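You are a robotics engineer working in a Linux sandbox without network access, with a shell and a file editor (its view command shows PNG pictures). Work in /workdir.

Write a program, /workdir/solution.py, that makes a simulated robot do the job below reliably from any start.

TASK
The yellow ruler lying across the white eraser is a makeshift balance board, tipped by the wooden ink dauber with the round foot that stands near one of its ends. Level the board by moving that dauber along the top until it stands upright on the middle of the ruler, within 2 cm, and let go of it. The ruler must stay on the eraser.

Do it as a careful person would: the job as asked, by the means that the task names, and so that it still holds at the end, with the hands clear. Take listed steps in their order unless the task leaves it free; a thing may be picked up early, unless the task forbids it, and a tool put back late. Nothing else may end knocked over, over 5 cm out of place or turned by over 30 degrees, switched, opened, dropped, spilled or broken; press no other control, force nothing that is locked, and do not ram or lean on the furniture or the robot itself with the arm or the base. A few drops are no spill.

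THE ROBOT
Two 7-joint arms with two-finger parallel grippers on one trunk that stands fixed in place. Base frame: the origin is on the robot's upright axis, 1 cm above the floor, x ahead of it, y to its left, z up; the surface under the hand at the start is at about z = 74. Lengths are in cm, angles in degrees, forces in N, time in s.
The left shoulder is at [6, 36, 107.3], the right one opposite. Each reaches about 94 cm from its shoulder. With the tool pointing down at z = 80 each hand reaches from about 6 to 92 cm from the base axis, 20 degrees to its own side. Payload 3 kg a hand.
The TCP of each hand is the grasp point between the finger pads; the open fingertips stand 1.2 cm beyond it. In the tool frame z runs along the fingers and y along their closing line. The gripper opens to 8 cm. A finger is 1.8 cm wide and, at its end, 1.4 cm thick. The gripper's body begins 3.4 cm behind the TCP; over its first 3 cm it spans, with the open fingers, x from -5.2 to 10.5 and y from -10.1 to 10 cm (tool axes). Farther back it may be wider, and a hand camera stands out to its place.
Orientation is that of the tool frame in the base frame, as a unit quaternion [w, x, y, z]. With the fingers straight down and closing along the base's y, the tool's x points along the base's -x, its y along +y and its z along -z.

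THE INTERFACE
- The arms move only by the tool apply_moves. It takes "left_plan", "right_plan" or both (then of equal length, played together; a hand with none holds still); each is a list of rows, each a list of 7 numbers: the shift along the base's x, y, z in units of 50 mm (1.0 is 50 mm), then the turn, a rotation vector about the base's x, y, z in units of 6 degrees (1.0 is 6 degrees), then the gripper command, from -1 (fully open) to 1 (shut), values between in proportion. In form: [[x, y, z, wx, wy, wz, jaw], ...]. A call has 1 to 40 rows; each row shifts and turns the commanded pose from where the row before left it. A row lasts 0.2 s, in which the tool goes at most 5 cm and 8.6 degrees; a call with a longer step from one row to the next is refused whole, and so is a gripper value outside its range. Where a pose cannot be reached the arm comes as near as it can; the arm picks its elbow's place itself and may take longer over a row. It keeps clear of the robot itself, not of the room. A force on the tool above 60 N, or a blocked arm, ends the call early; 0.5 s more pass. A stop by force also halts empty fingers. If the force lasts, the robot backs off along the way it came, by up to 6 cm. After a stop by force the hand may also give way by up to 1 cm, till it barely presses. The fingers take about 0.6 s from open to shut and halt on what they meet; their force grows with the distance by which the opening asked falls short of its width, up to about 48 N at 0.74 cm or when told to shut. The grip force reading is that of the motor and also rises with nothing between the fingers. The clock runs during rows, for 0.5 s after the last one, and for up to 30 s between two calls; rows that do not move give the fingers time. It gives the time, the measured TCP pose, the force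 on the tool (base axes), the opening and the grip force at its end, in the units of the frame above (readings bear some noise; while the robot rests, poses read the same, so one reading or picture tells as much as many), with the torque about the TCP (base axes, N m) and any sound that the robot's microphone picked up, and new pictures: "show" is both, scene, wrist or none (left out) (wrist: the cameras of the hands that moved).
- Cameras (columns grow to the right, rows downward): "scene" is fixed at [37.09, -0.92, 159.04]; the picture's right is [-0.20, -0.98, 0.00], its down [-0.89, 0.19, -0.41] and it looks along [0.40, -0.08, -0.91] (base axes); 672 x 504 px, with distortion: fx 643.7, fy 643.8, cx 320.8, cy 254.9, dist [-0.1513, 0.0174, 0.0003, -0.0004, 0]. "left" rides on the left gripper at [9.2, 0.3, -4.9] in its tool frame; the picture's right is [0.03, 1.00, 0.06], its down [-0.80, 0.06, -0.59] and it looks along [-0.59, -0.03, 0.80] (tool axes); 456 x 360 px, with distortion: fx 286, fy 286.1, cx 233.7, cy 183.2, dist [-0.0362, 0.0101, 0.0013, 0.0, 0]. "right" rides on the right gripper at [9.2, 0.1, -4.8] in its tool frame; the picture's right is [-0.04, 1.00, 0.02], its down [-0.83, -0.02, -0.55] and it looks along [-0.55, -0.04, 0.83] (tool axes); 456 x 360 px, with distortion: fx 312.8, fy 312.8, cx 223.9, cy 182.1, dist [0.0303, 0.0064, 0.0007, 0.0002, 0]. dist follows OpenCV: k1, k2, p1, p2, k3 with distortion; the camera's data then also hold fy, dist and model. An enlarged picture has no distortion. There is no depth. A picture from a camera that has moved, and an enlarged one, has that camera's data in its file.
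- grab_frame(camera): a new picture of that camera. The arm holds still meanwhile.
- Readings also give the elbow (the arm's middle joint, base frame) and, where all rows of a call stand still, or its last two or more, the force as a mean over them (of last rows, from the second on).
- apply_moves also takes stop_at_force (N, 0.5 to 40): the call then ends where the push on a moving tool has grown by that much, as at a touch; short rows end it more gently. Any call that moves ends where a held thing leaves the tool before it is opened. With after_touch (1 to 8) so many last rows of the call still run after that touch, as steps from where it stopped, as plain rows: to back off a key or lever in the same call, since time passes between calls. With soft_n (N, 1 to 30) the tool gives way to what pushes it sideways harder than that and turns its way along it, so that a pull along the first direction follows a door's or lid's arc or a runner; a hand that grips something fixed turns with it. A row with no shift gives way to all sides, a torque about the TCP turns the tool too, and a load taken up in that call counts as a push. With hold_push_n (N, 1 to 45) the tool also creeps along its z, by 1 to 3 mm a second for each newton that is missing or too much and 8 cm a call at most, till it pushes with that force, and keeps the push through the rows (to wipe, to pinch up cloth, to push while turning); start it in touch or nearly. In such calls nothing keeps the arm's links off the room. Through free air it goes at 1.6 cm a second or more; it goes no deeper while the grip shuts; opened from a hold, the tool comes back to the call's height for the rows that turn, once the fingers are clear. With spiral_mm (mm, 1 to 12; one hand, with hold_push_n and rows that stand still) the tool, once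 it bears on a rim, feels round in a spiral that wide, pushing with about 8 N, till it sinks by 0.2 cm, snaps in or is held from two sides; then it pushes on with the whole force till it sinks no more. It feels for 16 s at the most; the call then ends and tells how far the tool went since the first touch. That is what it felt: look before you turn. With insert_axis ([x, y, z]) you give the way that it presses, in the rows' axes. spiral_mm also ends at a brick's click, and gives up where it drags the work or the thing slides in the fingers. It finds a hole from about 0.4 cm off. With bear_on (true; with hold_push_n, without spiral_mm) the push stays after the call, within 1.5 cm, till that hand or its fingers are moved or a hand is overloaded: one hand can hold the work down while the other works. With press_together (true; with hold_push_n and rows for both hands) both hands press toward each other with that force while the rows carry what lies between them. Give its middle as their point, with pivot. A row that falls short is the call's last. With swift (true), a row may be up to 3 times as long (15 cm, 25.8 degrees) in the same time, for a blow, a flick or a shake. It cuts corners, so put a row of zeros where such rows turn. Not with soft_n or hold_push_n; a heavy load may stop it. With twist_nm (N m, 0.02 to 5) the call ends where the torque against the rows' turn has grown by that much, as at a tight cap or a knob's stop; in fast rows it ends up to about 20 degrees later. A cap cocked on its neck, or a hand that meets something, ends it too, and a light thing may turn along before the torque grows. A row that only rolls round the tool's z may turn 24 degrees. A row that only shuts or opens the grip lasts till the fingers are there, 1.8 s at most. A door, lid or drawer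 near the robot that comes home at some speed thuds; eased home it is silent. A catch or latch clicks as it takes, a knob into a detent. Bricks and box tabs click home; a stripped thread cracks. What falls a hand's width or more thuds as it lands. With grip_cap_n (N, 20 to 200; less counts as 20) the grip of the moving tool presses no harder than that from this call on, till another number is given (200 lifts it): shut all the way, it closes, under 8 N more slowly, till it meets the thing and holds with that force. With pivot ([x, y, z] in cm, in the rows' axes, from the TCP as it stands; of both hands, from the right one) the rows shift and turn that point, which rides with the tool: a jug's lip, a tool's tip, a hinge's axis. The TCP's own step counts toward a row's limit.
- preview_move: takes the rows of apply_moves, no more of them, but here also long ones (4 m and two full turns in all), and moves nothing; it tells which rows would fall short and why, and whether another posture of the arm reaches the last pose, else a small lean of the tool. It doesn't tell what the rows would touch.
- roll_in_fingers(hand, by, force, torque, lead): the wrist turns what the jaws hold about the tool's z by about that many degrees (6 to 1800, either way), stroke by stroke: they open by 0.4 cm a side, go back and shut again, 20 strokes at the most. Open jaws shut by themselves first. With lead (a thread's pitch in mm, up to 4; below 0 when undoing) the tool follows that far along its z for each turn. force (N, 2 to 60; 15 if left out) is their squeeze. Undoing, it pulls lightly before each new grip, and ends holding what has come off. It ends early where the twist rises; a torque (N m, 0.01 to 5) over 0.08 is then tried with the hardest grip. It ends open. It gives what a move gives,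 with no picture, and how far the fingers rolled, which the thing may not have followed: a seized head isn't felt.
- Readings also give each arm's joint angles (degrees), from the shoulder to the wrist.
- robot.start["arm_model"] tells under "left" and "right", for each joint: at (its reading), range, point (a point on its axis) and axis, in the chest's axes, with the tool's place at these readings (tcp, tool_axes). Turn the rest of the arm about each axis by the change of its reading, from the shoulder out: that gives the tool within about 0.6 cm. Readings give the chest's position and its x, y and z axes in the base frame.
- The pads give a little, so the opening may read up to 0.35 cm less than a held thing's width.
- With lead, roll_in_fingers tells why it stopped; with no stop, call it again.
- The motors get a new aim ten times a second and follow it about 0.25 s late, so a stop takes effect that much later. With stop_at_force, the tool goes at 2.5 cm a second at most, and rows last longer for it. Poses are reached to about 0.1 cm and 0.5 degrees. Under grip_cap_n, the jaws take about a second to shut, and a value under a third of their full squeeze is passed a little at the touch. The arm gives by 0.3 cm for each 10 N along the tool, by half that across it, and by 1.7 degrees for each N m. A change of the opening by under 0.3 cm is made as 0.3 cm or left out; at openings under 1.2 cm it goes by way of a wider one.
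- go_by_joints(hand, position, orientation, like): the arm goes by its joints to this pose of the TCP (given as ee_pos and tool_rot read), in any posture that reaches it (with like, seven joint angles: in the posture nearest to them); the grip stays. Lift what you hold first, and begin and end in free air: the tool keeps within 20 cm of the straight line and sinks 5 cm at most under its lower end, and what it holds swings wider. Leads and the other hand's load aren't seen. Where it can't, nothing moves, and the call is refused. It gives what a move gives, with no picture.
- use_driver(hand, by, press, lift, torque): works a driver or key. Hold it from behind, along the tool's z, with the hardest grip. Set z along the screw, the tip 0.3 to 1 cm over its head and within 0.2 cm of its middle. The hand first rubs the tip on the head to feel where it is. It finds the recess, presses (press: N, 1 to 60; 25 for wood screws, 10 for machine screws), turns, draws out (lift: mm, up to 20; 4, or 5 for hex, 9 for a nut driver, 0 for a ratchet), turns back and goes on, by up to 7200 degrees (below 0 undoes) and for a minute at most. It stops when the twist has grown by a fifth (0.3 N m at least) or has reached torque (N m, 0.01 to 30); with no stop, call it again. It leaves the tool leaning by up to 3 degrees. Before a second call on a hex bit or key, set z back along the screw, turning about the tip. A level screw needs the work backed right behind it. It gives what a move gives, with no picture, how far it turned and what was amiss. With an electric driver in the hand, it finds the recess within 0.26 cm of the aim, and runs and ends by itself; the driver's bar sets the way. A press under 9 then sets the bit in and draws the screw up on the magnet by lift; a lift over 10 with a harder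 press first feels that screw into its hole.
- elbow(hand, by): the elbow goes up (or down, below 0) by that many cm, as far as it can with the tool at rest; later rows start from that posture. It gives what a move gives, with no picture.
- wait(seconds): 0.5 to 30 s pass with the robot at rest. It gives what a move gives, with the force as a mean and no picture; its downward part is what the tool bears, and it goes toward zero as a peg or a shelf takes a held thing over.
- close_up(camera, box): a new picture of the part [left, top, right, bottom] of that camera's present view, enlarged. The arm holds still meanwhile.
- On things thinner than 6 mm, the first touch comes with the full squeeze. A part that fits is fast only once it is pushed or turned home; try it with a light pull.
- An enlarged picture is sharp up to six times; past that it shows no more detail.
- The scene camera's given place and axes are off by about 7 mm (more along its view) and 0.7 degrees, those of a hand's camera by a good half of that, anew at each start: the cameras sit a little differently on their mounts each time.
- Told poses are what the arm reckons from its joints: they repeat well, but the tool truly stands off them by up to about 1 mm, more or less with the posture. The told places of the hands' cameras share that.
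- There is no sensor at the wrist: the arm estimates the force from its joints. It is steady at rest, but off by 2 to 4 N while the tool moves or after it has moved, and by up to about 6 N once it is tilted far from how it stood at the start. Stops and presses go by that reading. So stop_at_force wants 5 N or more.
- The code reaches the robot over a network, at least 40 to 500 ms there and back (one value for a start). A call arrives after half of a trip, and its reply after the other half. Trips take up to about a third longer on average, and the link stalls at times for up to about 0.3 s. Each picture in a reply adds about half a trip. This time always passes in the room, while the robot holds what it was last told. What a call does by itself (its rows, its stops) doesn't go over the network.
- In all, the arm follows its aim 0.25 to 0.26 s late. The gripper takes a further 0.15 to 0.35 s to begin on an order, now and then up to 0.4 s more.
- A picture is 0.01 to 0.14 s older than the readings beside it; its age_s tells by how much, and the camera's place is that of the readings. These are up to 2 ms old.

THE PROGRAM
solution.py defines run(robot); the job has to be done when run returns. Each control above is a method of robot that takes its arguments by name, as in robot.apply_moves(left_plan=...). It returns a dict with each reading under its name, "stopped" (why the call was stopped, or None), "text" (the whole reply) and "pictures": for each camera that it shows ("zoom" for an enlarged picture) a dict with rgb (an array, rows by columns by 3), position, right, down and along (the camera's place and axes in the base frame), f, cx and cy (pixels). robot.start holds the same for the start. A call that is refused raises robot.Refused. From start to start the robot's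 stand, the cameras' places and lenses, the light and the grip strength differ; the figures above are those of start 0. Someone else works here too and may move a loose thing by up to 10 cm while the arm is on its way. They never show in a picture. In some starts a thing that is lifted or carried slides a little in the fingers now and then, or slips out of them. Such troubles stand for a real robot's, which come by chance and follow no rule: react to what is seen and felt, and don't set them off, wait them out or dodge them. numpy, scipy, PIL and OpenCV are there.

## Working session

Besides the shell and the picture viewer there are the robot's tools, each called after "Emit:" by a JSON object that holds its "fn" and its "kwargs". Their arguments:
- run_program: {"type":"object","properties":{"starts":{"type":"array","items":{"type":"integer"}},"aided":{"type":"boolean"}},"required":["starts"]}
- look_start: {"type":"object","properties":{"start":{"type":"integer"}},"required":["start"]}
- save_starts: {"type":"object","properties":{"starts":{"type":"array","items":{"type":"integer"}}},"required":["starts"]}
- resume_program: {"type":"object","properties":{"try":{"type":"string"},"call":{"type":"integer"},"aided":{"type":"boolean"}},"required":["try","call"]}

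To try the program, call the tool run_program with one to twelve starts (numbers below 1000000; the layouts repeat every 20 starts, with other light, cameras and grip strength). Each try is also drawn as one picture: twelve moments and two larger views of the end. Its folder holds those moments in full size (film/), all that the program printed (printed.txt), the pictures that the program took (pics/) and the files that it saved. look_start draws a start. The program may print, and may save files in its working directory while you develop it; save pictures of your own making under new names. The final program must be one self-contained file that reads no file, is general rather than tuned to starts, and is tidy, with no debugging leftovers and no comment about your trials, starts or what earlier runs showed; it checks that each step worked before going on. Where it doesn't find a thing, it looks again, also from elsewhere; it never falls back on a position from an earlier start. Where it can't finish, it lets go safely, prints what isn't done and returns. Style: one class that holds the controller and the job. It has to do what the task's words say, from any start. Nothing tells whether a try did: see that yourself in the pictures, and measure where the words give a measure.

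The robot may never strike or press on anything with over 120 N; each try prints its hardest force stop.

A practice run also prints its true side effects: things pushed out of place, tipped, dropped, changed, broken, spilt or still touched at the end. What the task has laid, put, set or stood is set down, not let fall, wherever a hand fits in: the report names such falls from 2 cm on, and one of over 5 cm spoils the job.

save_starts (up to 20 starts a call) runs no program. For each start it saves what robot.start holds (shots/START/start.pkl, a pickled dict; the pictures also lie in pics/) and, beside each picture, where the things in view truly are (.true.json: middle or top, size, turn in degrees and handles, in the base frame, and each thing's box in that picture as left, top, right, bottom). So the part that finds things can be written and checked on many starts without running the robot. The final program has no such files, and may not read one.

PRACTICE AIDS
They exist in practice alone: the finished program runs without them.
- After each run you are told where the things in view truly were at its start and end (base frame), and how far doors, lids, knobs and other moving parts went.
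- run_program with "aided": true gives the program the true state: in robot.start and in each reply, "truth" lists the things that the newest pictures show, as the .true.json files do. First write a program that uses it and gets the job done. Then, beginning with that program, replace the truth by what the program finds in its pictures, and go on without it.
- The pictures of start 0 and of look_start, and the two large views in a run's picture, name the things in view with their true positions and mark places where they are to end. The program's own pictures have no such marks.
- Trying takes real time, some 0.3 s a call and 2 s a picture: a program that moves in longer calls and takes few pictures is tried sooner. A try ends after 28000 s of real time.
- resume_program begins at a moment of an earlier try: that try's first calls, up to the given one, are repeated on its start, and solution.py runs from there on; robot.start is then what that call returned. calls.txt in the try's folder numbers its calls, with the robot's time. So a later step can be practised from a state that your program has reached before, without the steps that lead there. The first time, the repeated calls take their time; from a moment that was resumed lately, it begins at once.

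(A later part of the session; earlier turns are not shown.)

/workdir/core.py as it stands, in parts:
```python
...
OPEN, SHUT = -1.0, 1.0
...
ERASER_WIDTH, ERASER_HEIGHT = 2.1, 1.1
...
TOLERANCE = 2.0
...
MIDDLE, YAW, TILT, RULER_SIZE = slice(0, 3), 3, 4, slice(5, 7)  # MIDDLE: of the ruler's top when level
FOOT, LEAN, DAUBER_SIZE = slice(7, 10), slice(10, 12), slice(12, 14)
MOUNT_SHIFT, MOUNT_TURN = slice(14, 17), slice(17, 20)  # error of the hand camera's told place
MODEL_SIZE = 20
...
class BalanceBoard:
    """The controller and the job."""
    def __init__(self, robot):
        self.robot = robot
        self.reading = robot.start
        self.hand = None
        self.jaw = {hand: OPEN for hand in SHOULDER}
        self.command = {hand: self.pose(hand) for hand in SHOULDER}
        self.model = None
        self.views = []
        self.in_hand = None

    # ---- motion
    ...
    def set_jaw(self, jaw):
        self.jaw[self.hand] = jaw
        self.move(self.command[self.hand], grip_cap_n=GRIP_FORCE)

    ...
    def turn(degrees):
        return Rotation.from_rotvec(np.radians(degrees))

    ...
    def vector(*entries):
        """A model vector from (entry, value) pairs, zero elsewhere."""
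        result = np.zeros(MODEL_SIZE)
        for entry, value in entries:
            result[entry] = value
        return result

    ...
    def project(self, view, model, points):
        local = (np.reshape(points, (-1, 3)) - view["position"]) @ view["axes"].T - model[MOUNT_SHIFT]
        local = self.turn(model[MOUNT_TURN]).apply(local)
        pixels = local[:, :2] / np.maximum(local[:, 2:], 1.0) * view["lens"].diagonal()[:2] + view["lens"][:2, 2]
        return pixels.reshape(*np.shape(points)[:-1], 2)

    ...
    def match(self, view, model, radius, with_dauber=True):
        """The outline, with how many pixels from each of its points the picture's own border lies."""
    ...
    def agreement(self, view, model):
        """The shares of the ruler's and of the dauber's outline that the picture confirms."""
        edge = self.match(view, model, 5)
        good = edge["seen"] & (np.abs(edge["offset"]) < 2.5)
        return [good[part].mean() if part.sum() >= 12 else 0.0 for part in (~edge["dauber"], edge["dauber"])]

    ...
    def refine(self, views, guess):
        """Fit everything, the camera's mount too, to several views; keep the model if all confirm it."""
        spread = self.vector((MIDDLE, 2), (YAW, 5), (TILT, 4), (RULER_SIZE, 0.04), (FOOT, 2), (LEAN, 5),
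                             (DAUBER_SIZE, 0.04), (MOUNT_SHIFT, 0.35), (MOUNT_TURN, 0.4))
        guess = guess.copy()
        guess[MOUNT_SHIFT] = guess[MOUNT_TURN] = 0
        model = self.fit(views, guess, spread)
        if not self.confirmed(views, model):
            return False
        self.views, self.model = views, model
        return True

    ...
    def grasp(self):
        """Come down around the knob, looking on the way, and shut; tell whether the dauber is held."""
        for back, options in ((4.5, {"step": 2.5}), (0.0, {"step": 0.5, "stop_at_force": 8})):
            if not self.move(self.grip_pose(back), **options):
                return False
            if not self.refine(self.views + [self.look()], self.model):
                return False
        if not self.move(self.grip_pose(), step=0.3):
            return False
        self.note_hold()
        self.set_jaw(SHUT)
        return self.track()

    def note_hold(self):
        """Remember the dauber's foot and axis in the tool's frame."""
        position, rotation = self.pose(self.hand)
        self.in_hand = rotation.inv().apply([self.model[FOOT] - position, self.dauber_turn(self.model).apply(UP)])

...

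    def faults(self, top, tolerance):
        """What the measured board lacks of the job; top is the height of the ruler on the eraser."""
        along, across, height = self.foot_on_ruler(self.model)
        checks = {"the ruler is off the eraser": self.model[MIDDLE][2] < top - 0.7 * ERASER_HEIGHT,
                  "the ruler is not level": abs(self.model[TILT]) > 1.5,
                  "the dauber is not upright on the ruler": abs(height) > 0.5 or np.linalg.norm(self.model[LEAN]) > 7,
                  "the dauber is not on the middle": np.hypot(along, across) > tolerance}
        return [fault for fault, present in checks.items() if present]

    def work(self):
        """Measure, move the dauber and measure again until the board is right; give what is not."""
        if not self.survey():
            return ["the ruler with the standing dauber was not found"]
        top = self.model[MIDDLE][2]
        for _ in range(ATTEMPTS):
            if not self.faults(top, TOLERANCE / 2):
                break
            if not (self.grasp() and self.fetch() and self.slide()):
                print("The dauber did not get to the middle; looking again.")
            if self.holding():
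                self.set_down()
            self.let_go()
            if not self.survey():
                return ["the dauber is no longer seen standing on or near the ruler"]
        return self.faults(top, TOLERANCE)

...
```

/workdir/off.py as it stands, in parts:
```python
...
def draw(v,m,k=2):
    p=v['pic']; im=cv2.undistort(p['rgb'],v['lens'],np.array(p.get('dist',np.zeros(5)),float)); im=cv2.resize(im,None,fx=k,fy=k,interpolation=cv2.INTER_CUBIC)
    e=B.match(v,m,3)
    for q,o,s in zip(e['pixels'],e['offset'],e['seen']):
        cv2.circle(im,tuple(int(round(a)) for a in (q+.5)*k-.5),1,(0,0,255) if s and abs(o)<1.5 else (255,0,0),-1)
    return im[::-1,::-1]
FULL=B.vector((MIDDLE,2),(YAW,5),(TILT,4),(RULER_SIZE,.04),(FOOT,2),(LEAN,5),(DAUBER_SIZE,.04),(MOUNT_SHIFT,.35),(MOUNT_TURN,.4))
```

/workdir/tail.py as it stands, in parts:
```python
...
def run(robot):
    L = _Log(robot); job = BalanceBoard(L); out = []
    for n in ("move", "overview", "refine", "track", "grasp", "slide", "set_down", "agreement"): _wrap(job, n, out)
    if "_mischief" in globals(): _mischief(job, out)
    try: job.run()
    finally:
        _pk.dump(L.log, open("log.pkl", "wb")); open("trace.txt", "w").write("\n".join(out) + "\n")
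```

Emit:
{"fn": "run_program", "kwargs": {"starts": [5]}}

```text
start 5: the program ran to its end; ended at 56 s after 35 calls; force stops 0; side effects: none; picture: runs/005_start5/film.png
truly, at the start (base frame, cm): ink dauber middle [70.3, 0.5, 78.1], turned -85.0 degrees; ruler middle [69.2, 13.5, 75.6], turned -85.0 degrees; eraser middle [69.2, 13.5, 74.9], turned 5.0 degrees; wooden plaque middle [85.4, -13.9, 74.5], turned -65.0 degrees; wooden plaque middle [87.1, -29.6, 74.5], turned -92.0 degrees; bone folder middle [90.1, -2.0, 74.6], turned -14.0 degrees
truly, at the end (base frame, cm): ink dauber middle [69.4, 13.5, 79.0], turned -85.0 degrees; ruler middle [69.2, 13.5, 75.6], turned -85.0 degrees; eraser middle [69.2, 13.5, 74.9], turned 5.0 degrees; crumpled green paper ball middle [80.8, 52.5, 75.6], turned -70.0 degrees
truly, parts that move: ink pad lid turns from 0 (shut) to 120 (open) degrees: -0 at the start, -0 to -0 on the way, -0 at the end
Done: the dauber stands 0.2 cm from the middle and the ruler is level within 0.1 degrees.
```

```bash
cd /workdir && cat runs/005*/trace.txt
```

```text
   agree [1.   0.99]
3 t=5.1 overview -> True left stop=None op=7.99 F=[-1.0, 1.1, 1.1]
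   agree [1. 1.]
   agree [0.95 1.  ]
   agree [1. 1.]
7 t=10.7 refine -> True left stop=None op=7.99 F=[-0.1, 0.4, -1.9] mid=[69.31 13.43 75.86] tilt=-4.2 foot=[-12.82  -0.05  -0.03] lean=[4.4 0.3]
   agree [1.   0.99]
   agree [0.95 1.  ]
   agree [1. 1.]
   agree [0.98 1.  ]
9 t=13.3 refine -> True left stop=None op=7.99 F=[0.0, 1.0, -0.3] mid=[69.33 13.39 76.06] tilt=-4.3 foot=[-12.78  -0.05  -0.04] lean=[4.4 0.2]
   agree [1. 1.]
   agree [0.95 1.  ]
   agree [1. 1.]
   agree [0.98 1.  ]
   agree [0.99 0.99]
11 t=16.8 refine -> True left stop=None op=7.99 F=[0.4, 0.1, 0.2] mid=[69.3  13.41 75.85] tilt=-4.2 foot=[-12.81  -0.04  -0.02] lean=[4.2 0.3]
   agree [1.   0.99]
14 t=22.2 track -> True left stop=None op=2.24 F=[0.6, -0.4, -1.0] mid=[69.28 13.41 75.85] tilt=-4.1 foot=[-12.83  -0.04  -0.02] lean=[3.6 0.6]
14 t=22.2 grasp -> True left stop=None op=2.24 F=[0.6, -0.4, -1.0] mid=[69.28 13.41 75.85] tilt=-4.1 foot=[-12.83  -0.04  -0.02] lean=[3.6 0.6]
   agree [0.93 0.99]
16 t=25.4 track -> True left stop=None op=2.24 F=[1.2, 1.0, -0.3] mid=[69.27 13.46 75.85] tilt=-3.1 foot=[-9.64 -0.01 -0.03] lean=[3.  0.2]
   agree [0.94 1.  ]
18 t=28.6 track -> True left stop=None op=2.24 F=[0.8, -0.4, -0.5] mid=[69.28 13.45 75.85] tilt=-2.1 foot=[-6.46 -0.02 -0.01] lean=[2.2 0.1]
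   agree [0.79 1.  ]
20 t=31.9 track -> True left stop=None op=2.24 F=[0.6, 0.7, -0.4] mid=[69.29 13.45 75.85] tilt=0.1 foot=[-3.2  -0.06  0.08] lean=[ 0.1 -0. ]
   agree [0.71 1.  ]
22 t=35.1 track -> True left stop=None op=2.24 F=[-0.6, -0.2, 0.1] mid=[69.27 13.45 75.85] tilt=0.1 foot=[ 0.07 -0.14  0.21] lean=[0.  0.1]
22 t=35.1 slide -> True left stop=None op=2.24 F=[-0.6, -0.2, 0.1] mid=[69.27 13.45 75.85] tilt=0.1 foot=[ 0.07 -0.14  0.21] lean=[0.  0.1]
   agree [0.85 0.98]
24 t=37.3 track -> True left stop=None op=2.24 F=[-1.1, 0.7, 2.7] mid=[69.27 13.45 75.85] tilt=0.1 foot=[ 0.07 -0.19 -0.02] lean=[ 0.  -0.1]
24 t=37.3 set_down -> False left stop=None op=2.24 F=[-1.1, 0.7, 2.7] mid=[69.27 13.45 75.85] tilt=0.1 foot=[ 0.07 -0.19 -0.02] lean=[ 0.  -0.1]
   agree [1. 1.]
30 t=46.3 overview -> True left stop=None op=7.99 F=[-1.6, 1.6, 1.0] mid=[69.27 13.45 75.85] tilt=0.1 foot=[ 0.07 -0.19 -0.02] lean=[ 0.  -0.1]
   agree [1. 1.]
   agree [1. 1.]
   agree [0.97 1.  ]
34 t=52.0 refine -> True left stop=None op=7.99 F=[-1.2, 1.0, -0.7] mid=[69.25 13.42 75.5 ] tilt=0.1 foot=[ 0.04 -0.19 -0.01] lean=[-0.  -0.1]
```

```bash
cd /workdir && cat > replay.py <<'E'
from off import *
class Fake:
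    class Refused(Exception): pass
    def __init__(s,f): s.L=pickle.load(open(f,'rb')); s.start=s.L[0][2]; s.i=0
    def __getattr__(s,n):
        def c(**k):
            s.i+=1; assert s.L[s.i][0]==n,(s.i,n,s.L[s.i][0]); return s.L[s.i][2]
        return c
def replay(f):
    F=Fake(f); J=BalanceBoard(F); seen=[]; mv=J.make_view; ag=J.agreement
    def make_view(p,*a): v=mv(p,*a); v['pic']=p; v['i']=F.i; return v
    def agreement(v,m): r=ag(v,m); seen.append((v,m.copy(),r)); return r
    J.make_view=make_view; J.agreement=agreement
    try: J.run()
    except (AssertionError,IndexError) as e: print('diverged',e)
    return J,seen
E
python3 -c "
from replay import *
J,seen=replay('runs/005_start5/log.pkl')
v,m,r=[s for s in seen if s[0]['i']==22][0]
g=lambda a:cv2.cvtColor(cv2.resize(np.clip(a*255,0,255).astype('uint8'),None,fx=1.4,fy=1.4),cv2.COLOR_GRAY2RGB)[::-1,::-1]
cv2.imwrite('pics/w.png',np.hstack([draw(v,m,1.4),g(v['warm']),g(v['tint']+.1)])[:,:,::-1])"
```

```text
Done: the dauber stands 0.2 cm from the middle and the ruler is level within 0.1 degrees.
```

View /workdir/pics/w.png

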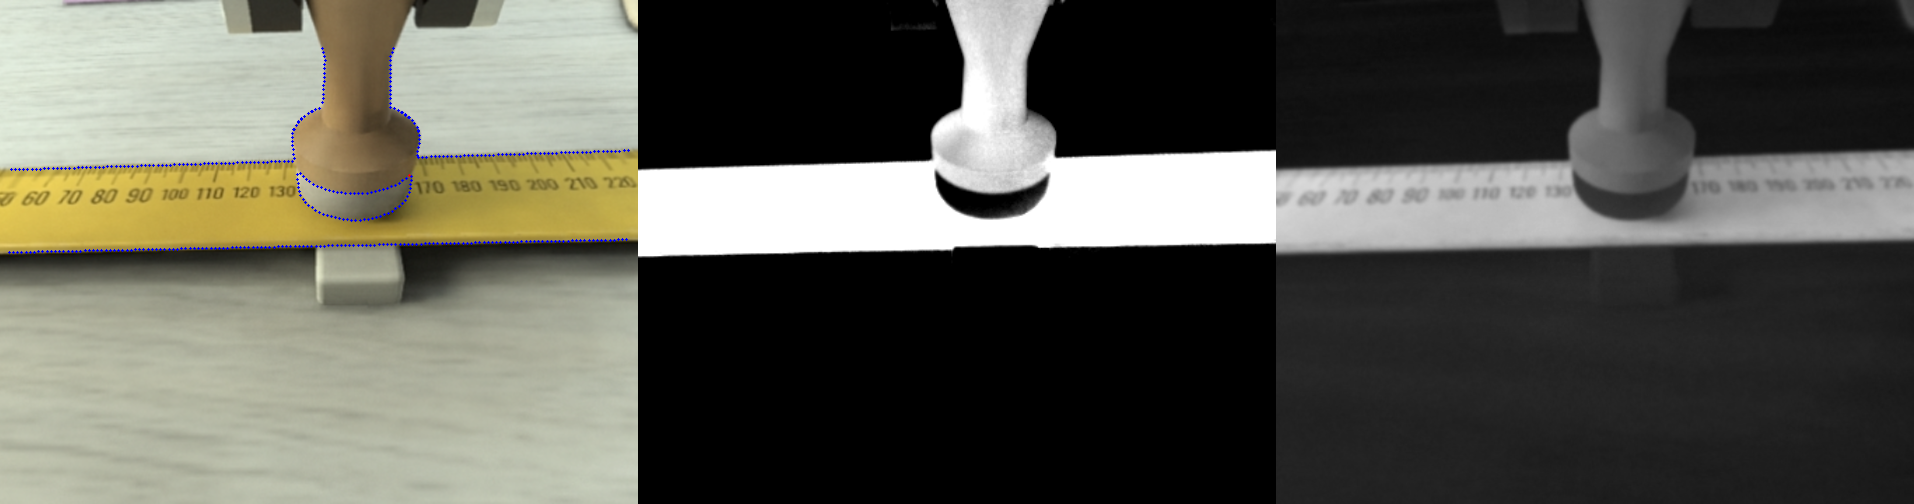

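```bash
cd /workdir && python3 - <<'E'
s=open('core.py').read()
def rep(a,b):
    global s
    assert s.count(a)==1,a
    s=s.replace(a,b)
rep('''        edge = self.match(view, model, 5)
        good = edge["seen"] & (np.abs(edge["offset"]) < 2.5)
''','''        edge = self.match(view, model, 3)
        good = edge["seen"] & (np.abs(edge["offset"]) < 1.8)
''')
rep('''MOUNT_SHIFT, MOUNT_TURN = slice(14, 17), slice(17, 20)  # error of the hand camera's told place''','''MOUNT = slice(14, 20)  # shift and turn of the hand's camera from its told place''')
rep('''- model[MOUNT_SHIFT]
        local = self.turn(model[MOUNT_TURN])''','''- model[MOUNT][:3]
        local = self.turn(model[MOUNT][3:])''')
rep('''        spread = self.vector((MIDDLE, 2), (YAW, 5), (TILT, 4), (RULER_SIZE, 0.04), (FOOT, 2), (LEAN, 5),
                             (DAUBER_SIZE, 0.04), (MOUNT_SHIFT, 0.35), (MOUNT_TURN, 0.4))
        guess = guess.copy()
        guess[MOUNT_SHIFT] = guess[MOUNT_TURN] = 0
''','''        spread = self.vector((MIDDLE, 2), (YAW, 5), (TILT, 4), (RULER_SIZE, 0.04), (FOOT, 2), (LEAN, 5),
                             (DAUBER_SIZE, 0.04), (MOUNT, 0 if self.hand in self.mount else 0.35))
        guess = guess.copy()
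        guess[MOUNT] = self.mount.get(self.hand, 0)
''')
rep('''        self.in_hand = None
''','''        self.mount = {}  # of each hand's camera, once measured from close by
        self.in_hand = None
        self.top_on_eraser = -np.inf  # height of the ruler, once measured from close by
''')
rep('''        self.note_hold()
        self.set_jaw(SHUT)
''','''        if not self.mount:
            self.top_on_eraser = self.model[MIDDLE][2]
        self.mount[self.hand] = self.model[MOUNT]
        self.note_hold()
        self.set_jaw(SHUT)
''')
rep('''    def faults(self, top, tolerance):
        """What the measured board lacks of the job; top is the height of the ruler on the eraser."""''','''    def faults(self, tolerance):
        """What the board, as last measured, lacks of the job."""''')
rep("< top - 0.7 * ERASER_HEIGHT","< self.top_on_eraser - 0.7 * ERASER_HEIGHT")
rep("        top = self.model[MIDDLE][2]\n","")
rep("self.faults(top, TOLERANCE / 2)","self.faults(TOLERANCE / 2)")
rep("self.faults(top, TOLERANCE)","self.faults(TOLERANCE)")
open('core.py','w').write(s)
E
sed -i 's/(MOUNT_SHIFT,.35),(MOUNT_TURN,.4)/(MOUNT,.35)/' off.py
cat > summ.py <<'E'
import sys,glob,re,numpy as np
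for f in sorted(glob.glob(f'runs/{sys.argv[1]}*/trace.txt')):
    L=open(f).read().splitlines()
    A=np.array([[float(x) for x in re.findall(r'\d+\.\d*',l)] for l in L if 'agree' in l])
    g=lambda k:[re.search(r'foot=(.*)',l).group(1) for l in L if f' {k} ->' in l]
    print(f.split('/')[1],'agree',A.min(0),'slide',*g('slide'),'down',*g('set_down'))
    for l in L:
        if 'False' in l and 'set_down' not in l: print('     ',l[:230])
E
python3 -c "
from replay import *
J,seen=replay('runs/005_start5/log.pkl'); print(np.min([s[2] for s in seen],0),J.model,J.top_on_eraser)"; cat core.py tail.py > solution.py
```

```text
Done: the dauber stands 0.2 cm from the middle and the ruler is level within 0.2 degrees.
[ 1.00  0.99] [69.27 13.39 75.87 94.90 -0.16 -0.00  0.00 69.44 13.52 75.88 -0.05 -0.19 -0.01 -0.00  0.15  0.19  0.59 -0.07  0.22 -0.02] 75.84709184547098
```

Emit:
{"fn": "run_program", "kwargs": {"starts": [24,28,30,31,32,34,35,36,37,39,20,29]}}

```text
start 24: the program ran to its end; ended at 54 s after 35 calls; force stops 0; side effects: none; picture: runs/006_start24/film.png
truly, at the start (base frame, cm): ink dauber middle [69.2, -7.3, 79.6], turned -92.0 degrees; ruler middle [70.0, 5.2, 77.1], turned -94.0 degrees; wooden plaque middle [80.3, -27.7, 76.0], turned -68.0 degrees; eraser middle [70.0, 5.2, 76.3], turned -4.0 degrees; wooden plaque middle [79.0, -45.1, 76.0], turned -75.0 degrees; crumpled green paper ball middle [82.0, 41.6, 77.1], turned -149.0 degrees; rubber stamp middle [87.7, -50.6, 79.5], turned -85.0 degrees; bone folder middle [93.5, -12.5, 76.1], turned 18.0 degrees
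truly, at the end (base frame, cm): ink dauber middle [70.1, 5.2, 80.4], turned -92.0 degrees; ruler middle [70.0, 5.2, 77.0], turned -94.0 degrees; wooden plaque middle [79.0, -45.1, 76.0], turned -75.0 degrees; crumpled green paper ball middle [82.0, 41.6, 77.1], turned -149.0 degrees; wooden plaque middle [80.3, -27.7, 76.0], turned -68.0 degrees
truly, parts that move: ink pad lid turns from 0 (shut) to 120 (open) degrees: -0 at the start, -0 to -0 on the way, -0 at the end
Done: the dauber stands 0.2 cm from the middle and the ruler is level within 0.1 degrees.

start 28: the program ran to its end; ended at 65 s after 35 calls; force stops 0; side effects: none; picture: runs/006_start28/film.png
truly, at the start (base frame, cm): ink dauber middle [70.9, -16.5, 79.4], turned -93.0 degrees; ruler middle [72.3, -3.8, 77.0], turned -96.0 degrees; eraser middle [72.3, -3.7, 76.2], turned -6.0 degrees; crumpled green paper ball middle [83.2, 34.9, 76.9], turned -70.0 degrees
truly, at the end (base frame, cm): ink dauber middle [72.3, -3.6, 80.3], turned -93.0 degrees; ruler middle [72.3, -3.8, 76.9], turned -96.0 degrees; crumpled green paper ball middle [83.2, 34.9, 76.9], turned -70.0 degrees
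truly, parts that move: ink pad lid turns from 0 (shut) to 120 (open) degrees: -0 at the start, -0 to -0 on the way, -0 at the end
Done: the dauber stands 0.2 cm from the middle and the ruler is level within 0.2 degrees.

start 30: the program ran to its end; ended at 56 s after 35 calls; force stops 0; side effects: none; picture: runs/006_start30/film.png
truly, at the start (base frame, cm): ink dauber middle [68.8, -14.1, 79.2], turned -91.0 degrees; ruler middle [69.6, -1.5, 76.7], turned -94.0 degrees; wooden plaque middle [79.7, -36.8, 75.6], turned -56.0 degrees; eraser middle [69.6, -1.5, 76.0], turned -4.0 degrees; wooden plaque middle [76.6, -49.0, 75.6], turned -152.0 degrees; bone folder middle [91.1, -28.1, 75.7], turned 16.0 degrees
truly, at the end (base frame, cm): ink dauber middle [69.6, -1.5, 80.1], turned -91.0 degrees; ruler middle [69.6, -1.5, 76.7], turned -94.0 degrees; wooden plaque middle [76.6, -49.0, 75.6], turned -152.0 degrees; wooden plaque middle [79.7, -36.8, 75.6], turned -56.0 degrees
truly, parts that move: ink pad lid turns from 0 (shut) to 120 (open) degrees: -0 at the start, -0 to -0 on the way, -0 at the end
Done: the dauber stands 0.1 cm from the middle and the ruler is level within 0.1 degrees.

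start 31: the program ran to its end; ended at 58 s after 35 calls; force stops 0; side effects: none; picture: runs/006_start31/film.png
truly, at the start (base frame, cm): ink dauber middle [71.9, 5.2, 78.4], turned -83.0 degrees; ruler middle [70.3, 17.6, 75.9], turned -83.0 degrees; eraser middle [70.3, 17.6, 75.1], turned 7.0 degrees; wooden plaque middle [89.2, -16.7, 74.8], turned -78.0 degrees; wooden plaque middle [89.0, -31.3, 74.8], turned -115.0 degrees; bone folder middle [90.9, 2.9, 74.9], turned -54.0 degrees; crumpled green paper ball middle [77.0, 55.5, 75.9], turned -75.0 degrees
truly, at the end (base frame, cm): ink dauber middle [70.3, 17.7, 79.2], turned -83.0 degrees; ruler middle [70.3, 17.6, 75.8], turned -83.0 degrees; eraser middle [70.3, 17.6, 75.1], turned 7.0 degrees; crumpled green paper ball middle [77.0, 55.5, 75.9], turned -75.0 degrees
truly, parts that move: ink pad lid turns from 0 (shut) to 120 (open) degrees: -0 at the start, -0 to -0 on the way, -0 at the end
Done: the dauber stands 0.2 cm from the middle and the ruler is level within 0.2 degrees.

start 32: the program ran to its end; ended at 51 s after 35 calls; force stops 0; side effects: none; picture: runs/006_start32/film.png
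truly, at the start (base frame, cm): ink dauber middle [69.6, -16.9, 79.4], turned -93.0 degrees; ruler middle [70.5, -4.0, 76.9], turned -94.0 degrees; eraser middle [70.5, -3.9, 76.1], turned -4.0 degrees; cotton swab middle [96.1, 21.8, 79.2], turned -44.0 degrees; cotton swab middle [96.4, 21.5, 79.6], turned -19.0 degrees; cotton swab middle [95.8, 22.6, 79.2], turned -135.0 degrees; cotton swab middle [96.0, 22.4, 79.2], turned -17.0 degrees; cotton swab middle [96.3, 21.8, 79.2], turned -88.0 degrees; cotton swab middle [96.4, 21.6, 79.3], turned 29.0 degrees; cotton swab middle [96.4, 22.2, 79.3], turned -103.0 degrees; cotton swab middle [96.7, 21.5, 79.1], turned -127.0 degrees; cotton swab middle [96.9, 21.5, 79.2], turned -74.0 degrees; cotton swab middle [96.5, 23.0, 79.2], turned -22.0 degrees; cotton swab middle [97.0, 21.9, 79.0], turned -61.0 degrees; cotton swab middle [97.0, 22.9, 79.2], turned -38.0 degrees; cotton swab middle [97.2, 22.4, 79.2], turned -27.0 degrees
truly, at the end (base frame, cm): ink dauber middle [70.6, -4.0, 80.2], turned -93.0 degrees; ruler middle [70.5, -3.9, 76.8], turned -94.0 degrees; wooden plaque middle [77.2, -39.7, 75.8], turned -119.0 degrees; wooden plaque middle [78.6, -53.0, 75.8], turned -118.0 degrees
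truly, parts that move: ink pad lid turns from 0 (shut) to 120 (open) degrees: -0 at the start, -0 to -0 on the way, -0 at the end
Done: the dauber stands 0.1 cm from the middle and the ruler is level within 0.1 degrees.

start 34: the program ran to its end; ended at 52 s after 35 calls; force stops 0; side effects: none; picture: runs/006_start34/film.png
truly, at the start (base frame, cm): ink dauber middle [70.8, -7.1, 77.9], turned -90.0 degrees; ruler middle [70.8, 5.4, 75.4], turned -90.0 degrees; eraser middle [70.8, 5.4, 74.6], turned 0.0 degrees
truly, at the end (base frame, cm): ink dauber middle [70.8, 5.5, 78.7], turned -90.0 degrees; ruler middle [70.8, 5.4, 75.3], turned -90.0 degrees
truly, parts that move: ink pad lid turns from 0 (shut) to 120 (open) degrees: -0 at the start, -0 to -0 on the way, -0 at the end
Done: the dauber stands 0.1 cm from the middle and the ruler is level within 0.0 degrees.

start 35: the program ran to its end; ended at 67 s after 35 calls; force stops 0; side effects: none; picture: runs/006_start35/film.png
truly, at the start (base frame, cm): ink dauber middle [72.4, -3.0, 78.6], turned -87.0 degrees; ruler middle [71.9, 9.4, 76.1], turned -87.0 degrees; eraser middle [71.9, 9.4, 75.3], turned 3.0 degrees; wooden plaque middle [83.9, -24.0, 75.0], turned -130.0 degrees; bone folder middle [86.0, -12.5, 75.1], turned -147.0 degrees
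truly, at the end (base frame, cm): ink dauber middle [71.8, 9.4, 79.4], turned -87.0 degrees; ruler middle [71.9, 9.4, 76.0], turned -87.0 degrees
truly, parts that move: ink pad lid turns from 0 (shut) to 120 (open) degrees: -0 at the start, -0 to -0 on the way, -0 at the end
Done: the dauber stands 0.1 cm from the middle and the ruler is level within 0.1 degrees.

start 36: the program ran to its end; ended at 54 s after 35 calls; force stops 0; side effects: none; picture: runs/006_start36/film.png
truly, at the start (base frame, cm): ink dauber middle [72.2, -17.0, 78.2], turned -94.0 degrees; ruler middle [73.1, -4.4, 75.7], turned -94.0 degrees; eraser middle [73.1, -4.4, 75.0], turned -4.0 degrees; crumpled green paper ball middle [85.1, 35.8, 75.7], turned -147.0 degrees; lilac blossom paper middle [98.9, 3.8, 74.6], its own corners [[103.0, 11.0, 74.4], [101.9, -3.9, 74.4], [101.9, -3.9, 74.5], [103.0, 11.0, 74.5]], 51% lying open; cotton swab middle [101.3, 22.0, 78.5], turned -50.0 degrees; cotton swab middle [101.2, 22.4, 78.1], turned -76.0 degrees; cotton swab middle [101.4, 22.4, 78.1], turned -119.0 degrees; cotton swab middle [101.6, 21.9, 78.0], turned -159.0 degrees; cotton swab middle [101.7, 21.8, 78.1], turned -106.0 degrees; cotton swab middle [101.4, 23.3, 78.0], turned -167.0 degrees; cotton swab middle [101.5, 23.0, 78.0], turned -49.0 degrees; cotton swab middle [101.9, 22.5, 78.1], turned -132.0 degrees; cotton swab middle [101.9, 22.2, 78.0], turned -88.0 degrees; cotton swab middle [102.0, 22.1, 77.8], turned -93.0 degrees; cotton swab middle [102.0, 22.3, 77.7], turned -118.0 degrees
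truly, at the end (base frame, cm): ink dauber middle [73.2, -4.3, 79.1], turned -94.0 degrees; ruler middle [73.1, -4.4, 75.7], turned -94.0 degrees
truly, parts that move: ink pad lid turns from 0 (shut) to 120 (open) degrees: -0 at the start, -0 to -0 on the way, -0 at the end
Done: the dauber stands 0.1 cm from the middle and the ruler is level within 0.3 degrees.

start 37: the program ran to its end; ended at 53 s after 35 calls; force stops 0; side effects: none; picture: runs/006_start37/film.png
truly, at the start (base frame, cm): ink dauber middle [73.5, -0.8, 78.0], turned -86.0 degrees; ruler middle [72.5, 12.3, 75.6], turned -86.0 degrees; wooden plaque middle [89.7, -33.5, 74.5], turned -113.0 degrees; eraser middle [72.5, 12.3, 74.8], turned 4.0 degrees; wooden plaque middle [95.4, -18.5, 74.5], turned -117.0 degrees
truly, at the end (base frame, cm): ink dauber middle [72.5, 12.2, 78.9], turned -86.0 degrees; ruler middle [72.5, 12.3, 75.5], turned -86.0 degrees
truly, parts that move: ink pad lid turns from 0 (shut) to 120 (open) degrees: -0 at the start, -0 to -0 on the way, -0 at the end
Done: the dauber stands 0.1 cm from the middle and the ruler is level within 0.3 degrees.

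start 39: the program ran to its end; ended at 57 s after 35 calls; force stops 0; side effects: none; picture: runs/006_start39/film.png
truly, at the start (base frame, cm): ink dauber middle [71.6, -6.6, 77.8], turned -88.0 degrees; ruler middle [71.1, 6.5, 75.4], turned -88.0 degrees; eraser middle [71.1, 6.5, 74.6], turned 2.0 degrees; lilac blossom paper middle [95.9, 17.4, 74.2], its own corners [[99.2, 25.0, 74.1], [99.7, 10.0, 74.1], [99.7, 10.0, 74.1], [99.2, 25.0, 74.1]], 51% lying open; crumpled green paper ball middle [87.4, 52.5, 75.4], turned -92.0 degrees; wooden plaque middle [84.2, -42.9, 74.3], turned -43.0 degrees; wooden plaque middle [90.5, -26.3, 74.3], turned -132.0 degrees; bone folder middle [87.9, -8.2, 74.4], turned 12.0 degrees
truly, at the end (base frame, cm): ink dauber middle [71.1, 6.4, 78.7], turned -88.0 degrees; ruler middle [71.1, 6.5, 75.3], turned -88.0 degrees
truly, parts that move: ink pad lid turns from 0 (shut) to 120 (open) degrees: -0 at the start, -0 to -0 on the way, -0 at the end
Done: the dauber stands 0.3 cm from the middle and the ruler is level within 0.4 degrees.

start 20: the program ran to its end; ended at 51 s after 35 calls; force stops 0; side effects: none; picture: runs/006_start20/film.png
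truly, at the start (base frame, cm): ink dauber middle [73.2, -19.6, 77.8], turned -95.0 degrees; ruler middle [74.6, -7.3, 75.3], turned -96.0 degrees; eraser middle [74.6, -7.3, 74.6], turned -6.0 degrees; crumpled green paper ball middle [85.3, 33.0, 75.3], turned -95.0 degrees
truly, at the end (base frame, cm): ink dauber middle [74.6, -7.3, 78.7], turned -95.0 degrees; ruler middle [74.6, -7.3, 75.3], turned -96.0 degrees
Done: the dauber stands 0.2 cm from the middle and the ruler is level within 0.1 degrees.

start 29: the program ran to its end; ended at 57 s after 35 calls; force stops 0; side effects: none; picture: runs/006_start29/film.png
truly, at the start (base frame, cm): ink dauber middle [73.6, -3.8, 79.2], turned -88.0 degrees; ruler middle [73.2, 8.9, 76.8], turned -88.0 degrees; wooden plaque middle [89.5, -17.6, 75.6], turned -101.0 degrees; wooden plaque middle [88.4, -39.7, 75.6], turned -43.0 degrees; eraser middle [73.2, 8.9, 76.0], turned 2.0 degrees; bone folder middle [96.4, -4.0, 75.7], turned 40.0 degrees; ink pad lid middle [102.0, -34.0, 77.0], turned to -0.0 degrees (shut 0.0, open 120.0); crumpled pink paper ball middle [92.6, -51.5, 76.8], turned -75.0 degrees; ink pad middle [102.3, -34.1, 76.0], turned -107.0 degrees
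truly, at the end (base frame, cm): ink dauber middle [73.3, 8.9, 80.1], turned -88.0 degrees; ruler middle [73.2, 8.9, 76.7], turned -88.0 degrees
truly, parts that move: ink pad lid turns from 0 (shut) to 120 (open) degrees: -0 at the start, -0 to -0 on the way, -0 at the end
Done: the dauber stands 0.3 cm from the middle and the ruler is level within 0.3 degrees.
```

```bash
cd /workdir && python3 summ.py 006
```

```text
006_start20 agree [1.   0.99] slide [ 0.07 -0.05  0.16] lean=[0.2 0.1] down [ 0.03 -0.12 -0.05] lean=[-0.   0.1]
      23 t=33.8 move -> False right stop=stopped in row 5 (right hand): the force on the tool changed by as much as was asked; the  op=2.26 F=[-0.7, -1.4, 2.6] mid=[74.62 -7.26 75.54] tilt=0.2 foot=[ 0.07 -0.05  0.16] lean=[0.2 0.1]
006_start24 agree [1.   0.97] slide [-0.05 -0.06  0.16] lean=[-0.1 -0. ] down [-0.05 -0.11 -0.03] lean=[-0.1  0.1]
006_start28 agree [1.   0.99] slide [0.13 0.06 0.23] lean=[0. 0.] down [ 0.1  -0.01 -0.01] lean=[-0.2  0.2]
006_start29 agree [1.   0.99] slide [-0.06  0.    0.14] lean=[ 0.2 -0.2] down [-0.06 -0.09  0.03] lean=[-0.1  0.1]
006_start30 agree [1.   0.92] slide [-0.07  0.05  0.09] lean=[0.2 0.6] down [-0.04 -0.02  0.03] lean=[0.2 0.4]
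006_start31 agree [0.99 0.99] slide [ 0.12 -0.04  0.1 ] lean=[ 0.1 -0.1] down [ 0.13 -0.06 -0.06] lean=[ 0.  -0.1]
006_start32 agree [1.   0.98] slide [-0.03 -0.07  0.18] lean=[ 0.  -0.1] down [-0.05 -0.09  0.02] lean=[-0.   0.1]
      23 t=34.0 move -> False right stop=stopped in row 5 (right hand): the force on the tool changed by as much as was asked; the  op=2.35 F=[0.0, 0.0, 2.5] mid=[70.5  -3.85 76.84] tilt=0.1 foot=[-0.03 -0.07  0.18] lean=[ 0.  -0.1]
006_start34 agree [1.   0.92] slide [ 0.05 -0.03  0.11] lean=[0.1 0.1] down [ 0.05 -0.06 -0.02] lean=[0.1 0. ]
006_start35 agree [0.99 0.99] slide [-0.03  0.09  0.11] lean=[0.2 0.2] down [-0.03  0.05 -0.  ] lean=[ 0.2 -0.1]
006_start36 agree [0.99 0.95] slide [-0.    0.    0.15] lean=[-0.1 -0.4] down [ 0.03 -0.06  0.03] lean=[-0.1 -0.3]
      23 t=36.4 move -> False right stop=stopped in row 5 (right hand): the force on the tool changed by as much as was asked; the  op=2.25 F=[2.0, 0.4, 2.3] mid=[73.18 -4.39 75.81] tilt=0.3 foot=[-0.    0.    0.15] lean=[-0.1 -0.4]
006_start37 agree [1.   0.97] slide [-0.11  0.13  0.14] lean=[0.2 0.2] down [-0.12  0.14  0.12] lean=[-0.1  0.2]
      23 t=36.3 move -> False left stop=stopped in row 5 (left hand): the force on the tool changed by as much as was asked; the c op=2.32 F=[1.0, -0.5, 0.9] mid=[72.73 12.42 75.3 ] tilt=0.7 foot=[-0.11  0.13  0.14] lean=[0.2 0.2]
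006_start39 agree [0.99 0.99] slide [-0.18 -0.08  0.11] lean=[-0.1  0. ] down [-0.17 -0.12 -0.07] lean=[-0.1 -0.2]
```

Emit:
{"fn": "run_program", "kwargs": {"starts": [105,207,308,411,514,615,717,820,922,1029,1133,1230]}}

```text
start 105: the program ran to its end; ended at 60 s after 35 calls; force stops 0; side effects: none; picture: runs/007_start105/film.png
truly, at the start (base frame, cm): ink dauber middle [70.3, 0.8, 78.1], turned -85.0 degrees; ruler middle [69.2, 13.5, 75.6], turned -85.0 degrees; wooden plaque middle [85.4, -13.8, 74.5], turned -65.0 degrees; wooden plaque middle [87.1, -29.5, 74.5], turned -92.0 degrees; bone folder middle [90.1, -2.0, 74.6], turned -14.0 degrees; eraser middle [69.2, 13.5, 74.9], turned 5.0 degrees; ink pad lid middle [99.1, -26.8, 75.8], turned to -0.0 degrees (shut 0.0, open 120.0); ink pad middle [99.4, -26.7, 74.9], turned -83.0 degrees; crumpled pink paper ball middle [94.2, -43.4, 75.6], turned -28.0 degrees; black felt pen cap middle [107.2, -12.0, 74.9], turned -79.0 degrees
truly, at the end (base frame, cm): ink dauber middle [69.4, 13.6, 79.0], turned -85.0 degrees; ruler middle [69.2, 13.5, 75.6], turned -85.0 degrees; eraser middle [69.2, 13.5, 74.9], turned 5.0 degrees; crumpled green paper ball middle [80.8, 52.5, 75.6], turned -70.0 degrees
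truly, parts that move: ink pad lid turns from 0 (shut) to 120 (open) degrees: -0 at the start, -0 to -0 on the way, -0 at the end
Done: the dauber stands 0.3 cm from the middle and the ruler is level within 0.2 degrees.

start 207: the program ran to its end; ended at 53 s after 35 calls; force stops 0; side effects: none; picture: runs/007_start207/film.png
truly, at the start (base frame, cm): ink dauber middle [71.0, -9.7, 79.1], turned -89.0 degrees; ruler middle [70.9, 3.0, 76.6], turned -89.0 degrees; crumpled green paper ball middle [81.4, 38.4, 76.6], turned -83.0 degrees; eraser middle [70.9, 3.1, 75.8], turned 1.0 degrees; wooden plaque middle [83.0, -26.7, 75.5], turned -87.0 degrees; cotton swab middle [96.2, 28.4, 79.3], turned -106.0 degrees; cotton swab middle [96.5, 28.4, 79.3], turned 13.0 degrees; cotton swab middle [96.6, 29.1, 79.3], turned 8.0 degrees; cotton swab middle [96.9, 27.8, 79.3], turned -15.0 degrees; cotton swab middle [96.9, 28.4, 79.4], turned -74.0 degrees; cotton swab middle [97.3, 27.6, 79.8], turned 11.0 degrees; cotton swab middle [97.0, 27.9, 79.3], turned -58.0 degrees; cotton swab middle [97.1, 28.8, 79.4], turned -18.0 degrees; cotton swab middle [97.2, 28.4, 79.3], turned -71.0 degrees; cotton swab middle [97.1, 29.3, 79.3], turned -8.0 degrees; cotton swab middle [97.6, 27.9, 79.2], turned -98.0 degrees
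truly, at the end (base frame, cm): ink dauber middle [71.0, 3.1, 79.9], turned -89.0 degrees; ruler middle [70.9, 3.1, 76.5], turned -89.0 degrees; crumpled green paper ball middle [81.4, 38.4, 76.6], turned -83.0 degrees
truly, parts that move: ink pad lid turns from 0 (shut) to 120 (open) degrees: -0 at the start, -0 to -0 on the way, -0 at the end
Done: the dauber stands 0.2 cm from the middle and the ruler is level within 0.2 degrees.

start 308: the program ran to its end; ended at 57 s after 35 calls; force stops 0; side effects: none; picture: runs/007_start308/film.png
truly, at the start (base frame, cm): ink dauber middle [70.9, -16.3, 79.4], turned -96.0 degrees; ruler middle [72.3, -3.8, 77.0], turned -96.0 degrees; eraser middle [72.3, -3.7, 76.2], turned -6.0 degrees; crumpled green paper ball middle [83.2, 34.9, 76.9], turned -70.0 degrees; wooden plaque middle [85.0, -42.9, 75.8], turned -95.0 degrees; bone folder middle [87.5, -32.2, 75.9], turned -30.0 degrees; wooden plaque middle [81.2, -56.2, 75.8], turned -99.0 degrees; cotton swab middle [100.2, 18.3, 79.2], turned -139.0 degrees; cotton swab middle [100.4, 17.5, 79.2], turned -48.0 degrees; cotton swab middle [100.7, 17.1, 79.6], turned -23.0 degrees; cotton swab middle [100.4, 18.1, 79.2], turned -21.0 degrees; cotton swab middle [100.6, 17.5, 79.2], turned -92.0 degrees; cotton swab middle [100.8, 17.9, 79.3], turned -108.0 degrees; cotton swab middle [100.9, 18.6, 79.2], turned -26.0 degrees; cotton swab middle [101.0, 17.8, 79.2], turned -105.0 degrees; cotton swab middle [101.0, 17.2, 79.1], turned -131.0 degrees
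truly, at the end (base frame, cm): ink dauber middle [72.3, -3.6, 80.3], turned -96.0 degrees; ruler middle [72.3, -3.8, 76.9], turned -96.0 degrees; crumpled green paper ball middle [83.2, 34.9, 76.9], turned -70.0 degrees
truly, parts that move: ink pad lid turns from 0 (shut) to 120 (open) degrees: -0 at the start, -0 to -0 on the way, -0 at the end
Done: the dauber stands 0.1 cm from the middle and the ruler is level within 0.1 degrees.

start 411: the program ran to its end; ended at 56 s after 35 calls; force stops 0; side effects: none; picture: runs/007_start411/film.png
truly, at the start (base frame, cm): ink dauber middle [71.8, 5.1, 78.4], turned -82.0 degrees; ruler middle [70.3, 17.6, 75.9], turned -83.0 degrees; wooden plaque middle [89.2, -16.7, 74.8], turned -78.0 degrees; wooden plaque middle [89.0, -31.3, 74.8], turned -115.0 degrees; eraser middle [70.3, 17.7, 75.1], turned 7.0 degrees
truly, at the end (base frame, cm): ink dauber middle [70.3, 17.6, 79.2], turned -82.0 degrees; ruler middle [70.3, 17.7, 75.8], turned -83.0 degrees; eraser middle [70.3, 17.7, 75.1], turned 7.0 degrees; crumpled green paper ball middle [77.0, 55.5, 75.9], turned -75.0 degrees
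truly, parts that move: ink pad lid turns from 0 (shut) to 120 (open) degrees: -0 at the start, -0 to -0 on the way, -0 at the end
Done: the dauber stands 0.0 cm from the middle and the ruler is level within 0.1 degrees.

start 514: the program ran to its end; ended at 53 s after 35 calls; force stops 0; side effects: none; picture: runs/007_start514/film.png
truly, at the start (base frame, cm): ink dauber middle [71.0, -7.1, 77.9], turned -89.0 degrees; ruler middle [70.7, 5.4, 75.4], turned -90.0 degrees; eraser middle [70.8, 5.5, 74.6], turned 0.0 degrees; wooden plaque middle [87.5, -31.9, 74.3], turned -103.0 degrees; bone folder middle [93.5, -10.1, 74.4], turned -1.0 degrees; lilac blossom paper middle [95.7, 15.7, 74.2], its own corners [[99.3, 23.2, 74.1], [99.4, 8.2, 74.1], [99.4, 8.2, 74.1], [99.3, 23.2, 74.1]], 51% lying open; wooden plaque middle [85.1, -45.8, 74.3], turned -131.0 degrees; crumpled green paper ball middle [88.3, 49.4, 75.4], turned -119.0 degrees; cotton swab middle [99.3, 37.1, 77.6], turned -114.0 degrees; cotton swab middle [99.6, 37.0, 77.6], turned 4.0 degrees; cotton swab middle [99.8, 36.5, 77.6], turned -23.0 degrees; cotton swab middle [100.2, 36.3, 78.0], turned 2.0 degrees; cotton swab middle [100.0, 36.6, 77.6], turned -67.0 degrees; cotton swab middle [99.8, 37.7, 77.6], turned -1.0 degrees; cotton swab middle [100.5, 36.4, 77.5], turned -106.0 degrees
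truly, at the end (base frame, cm): ink dauber middle [70.8, 5.5, 78.7], turned -89.0 degrees; ruler middle [70.7, 5.4, 75.3], turned -90.0 degrees
Done: the dauber stands 0.1 cm from the middle and the ruler is level within 0.2 degrees.

start 615: the program ran to its end; ended at 53 s after 35 calls; force stops 0; side effects: none; picture: runs/007_start615/film.png
truly, at the start (base frame, cm): ink dauber middle [72.4, -3.0, 78.6], turned -87.0 degrees; ruler middle [71.9, 9.4, 76.1], turned -87.0 degrees; wooden plaque middle [83.9, -24.0, 75.0], turned -130.0 degrees; bone folder middle [86.0, -12.5, 75.1], turned -147.0 degrees; eraser middle [71.9, 9.4, 75.3], turned 3.0 degrees; wooden plaque middle [87.7, -39.9, 75.0], turned -128.0 degrees; ink pad lid middle [101.0, -31.5, 76.3], turned to -0.0 degrees (shut 0.0, open 120.0); ink pad middle [101.3, -31.7, 75.4], turned -120.0 degrees
truly, at the end (base frame, cm): ink dauber middle [71.9, 9.6, 79.4], turned -87.0 degrees; ruler middle [71.9, 9.4, 76.0], turned -87.0 degrees
truly, parts that move: ink pad lid turns from 0 (shut) to 120 (open) degrees: -0 at the start, -0 to -0 on the way, -0 at the end
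Done: the dauber stands 0.2 cm from the middle and the ruler is level within 0.2 degrees.

start 717: the program ran to its end; ended at 51 s after 35 calls; force stops 0; side effects: none; picture: runs/007_start717/film.png
truly, at the start (base frame, cm): ink dauber middle [73.5, -0.4, 78.1], turned -86.0 degrees; ruler middle [72.5, 12.3, 75.6], turned -86.0 degrees; eraser middle [72.5, 12.3, 74.8], turned 4.0 degrees; cotton swab middle [95.6, 34.8, 77.8], turned -90.0 degrees; cotton swab middle [95.9, 34.8, 77.8], turned 29.0 degrees; cotton swab middle [96.3, 34.4, 77.8], turned 1.0 degrees; cotton swab middle [96.9, 35.1, 77.6], turned -16.0 degrees; red paper vase middle [96.6, 35.0, 76.3], turned -32.0 degrees; lilac blossom paper middle [96.8, 24.2, 74.5], its own corners [[99.8, 32.0, 74.3], [100.9, 17.0, 74.3], [100.9, 17.0, 74.3], [99.7, 32.0, 74.3]], 51% lying open; wooden plaque middle [89.7, -33.5, 74.5], turned -113.0 degrees; crumpled green paper ball middle [86.7, 58.1, 75.6], turned -29.0 degrees; wooden plaque middle [95.4, -18.5, 74.5], turned -117.0 degrees
truly, at the end (base frame, cm): ink dauber middle [72.6, 12.3, 78.9], turned -86.0 degrees; ruler middle [72.5, 12.3, 75.5], turned -86.0 degrees
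truly, parts that move: ink pad lid turns from 0 (shut) to 120 (open) degrees: -0 at the start, -0 to -0 on the way, -0 at the end
Done: the dauber stands 0.1 cm from the middle and the ruler is level within 0.1 degrees.

start 820: the program ran to its end; ended at 59 s after 35 calls; force stops 0; side effects: none; picture: runs/007_start820/film.png
truly, at the start (base frame, cm): ink dauber middle [73.3, -19.6, 77.8], turned -96.0 degrees; ruler middle [74.6, -7.3, 75.3], turned -96.0 degrees; eraser middle [74.6, -7.3, 74.6], turned -6.0 degrees
truly, at the end (base frame, cm): ink dauber middle [74.7, -7.3, 78.7], turned -96.0 degrees; ruler middle [74.6, -7.3, 75.3], turned -96.0 degrees
truly, parts that move: ink pad lid turns from 0 (shut) to 120 (open) degrees: -0 at the start, -0 to -0 on the way, -0 at the end
Done: the dauber stands 0.2 cm from the middle and the ruler is level within 0.0 degrees.

start 922: the program ran to its end; ended at 49 s after 35 calls; force stops 0; side effects: none; picture: runs/007_start922/film.png
truly, at the start (base frame, cm): ink dauber middle [69.9, -3.3, 78.2], turned -87.0 degrees; ruler middle [69.2, 9.5, 75.8], turned -87.0 degrees; eraser middle [69.2, 9.5, 75.0], turned 3.0 degrees; wooden plaque middle [85.1, -22.3, 74.6], turned -139.0 degrees
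truly, at the end (base frame, cm): ink dauber middle [69.3, 9.6, 79.1], turned -87.0 degrees; ruler middle [69.2, 9.5, 75.7], turned -87.0 degrees; crumpled green paper ball middle [81.6, 53.7, 75.7], turned -104.0 degrees
truly, parts that move: ink pad lid turns from 0 (shut) to 120 (open) degrees: -0 at the start, -0 to -0 on the way, -0 at the end
Done: the dauber stands 0.1 cm from the middle and the ruler is level within 0.0 degrees.

start 1029: the program ran to its end; ended at 53 s after 35 calls; force stops 0; side effects: none; picture: runs/007_start1029/film.png
truly, at the start (base frame, cm): ink dauber middle [73.6, -4.2, 79.2], turned -88.0 degrees; ruler middle [73.2, 8.9, 76.8], turned -88.0 degrees; eraser middle [73.2, 8.9, 76.0], turned 2.0 degrees; wooden plaque middle [88.4, -39.7, 75.6], turned -43.0 degrees; wooden plaque middle [89.5, -17.6, 75.6], turned -101.0 degrees; crumpled pink paper ball middle [92.6, -51.5, 76.8], turned -75.0 degrees; ink pad lid middle [102.0, -34.0, 77.0], turned to -0.0 degrees (shut 0.0, open 120.0); ink pad middle [102.3, -34.1, 76.0], turned -107.0 degrees; bone folder middle [96.4, -4.0, 75.7], turned 40.0 degrees
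truly, at the end (base frame, cm): ink dauber middle [73.3, 9.0, 80.1], turned -88.0 degrees; ruler middle [73.2, 8.9, 76.7], turned -88.0 degrees
truly, parts that move: ink pad lid turns from 0 (shut) to 120 (open) degrees: -0 at the start, -0 to -0 on the way, -0 at the end
Done: the dauber stands 0.1 cm from the middle and the ruler is level within 0.1 degrees.

start 1133: the program ran to its end; ended at 51 s after 35 calls; force stops 0; side effects: none; picture: runs/007_start1133/film.png
truly, at the start (base frame, cm): ink dauber middle [73.3, -0.3, 78.1], turned -86.0 degrees; ruler middle [72.3, 12.0, 75.6], turned -86.0 degrees; eraser middle [72.3, 12.1, 74.8], turned 4.0 degrees; wooden plaque middle [86.0, -22.1, 74.5], turned -142.0 degrees; bone folder middle [93.7, -11.9, 74.6], turned -51.0 degrees; wooden plaque middle [92.5, -37.7, 74.5], turned -132.0 degrees; ink pad lid middle [102.6, -27.6, 75.8], turned to -0.0 degrees (shut 0.0, open 120.0); lilac blossom paper middle [96.5, 24.0, 74.4], its own corners [[99.6, 31.7, 74.3], [100.7, 16.7, 74.3], [100.7, 16.7, 74.3], [99.6, 31.7, 74.3]], 51% lying open; ink pad middle [102.9, -27.7, 74.9], turned -92.0 degrees
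truly, at the end (base frame, cm): ink dauber middle [72.2, 12.0, 78.9], turned -86.0 degrees; ruler middle [72.3, 12.1, 75.5], turned -86.0 degrees; crumpled green paper ball middle [79.1, 57.5, 75.6], turned -78.0 degrees
truly, parts that move: ink pad lid turns from 0 (shut) to 120 (open) degrees: -0 at the start, -0 to -0 on the way, -0 at the end
Done: the dauber stands 0.3 cm from the middle and the ruler is level within 0.4 degrees.

start 1230: the program ran to its end; ended at 57 s after 35 calls; force stops 0; side effects: none; picture: runs/007_start1230/film.png
truly, at the start (base frame, cm): ink dauber middle [68.8, -14.2, 79.2], turned -95.0 degrees; ruler middle [69.6, -1.5, 76.7], turned -94.0 degrees; wooden plaque middle [79.7, -36.8, 75.6], turned -56.0 degrees; eraser middle [69.6, -1.5, 76.0], turned -4.0 degrees; wooden plaque middle [76.6, -49.0, 75.6], turned -152.0 degrees; bone folder middle [91.1, -28.1, 75.7], turned 16.0 degrees
truly, at the end (base frame, cm): ink dauber middle [69.7, -1.4, 80.1], turned -95.0 degrees; ruler middle [69.6, -1.5, 76.7], turned -94.0 degrees; wooden plaque middle [76.6, -49.0, 75.6], turned -152.0 degrees; wooden plaque middle [79.7, -36.8, 75.6], turned -56.0 degrees
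Done: the dauber stands 0.1 cm from the middle and the ruler is level within 0.1 degrees.
```

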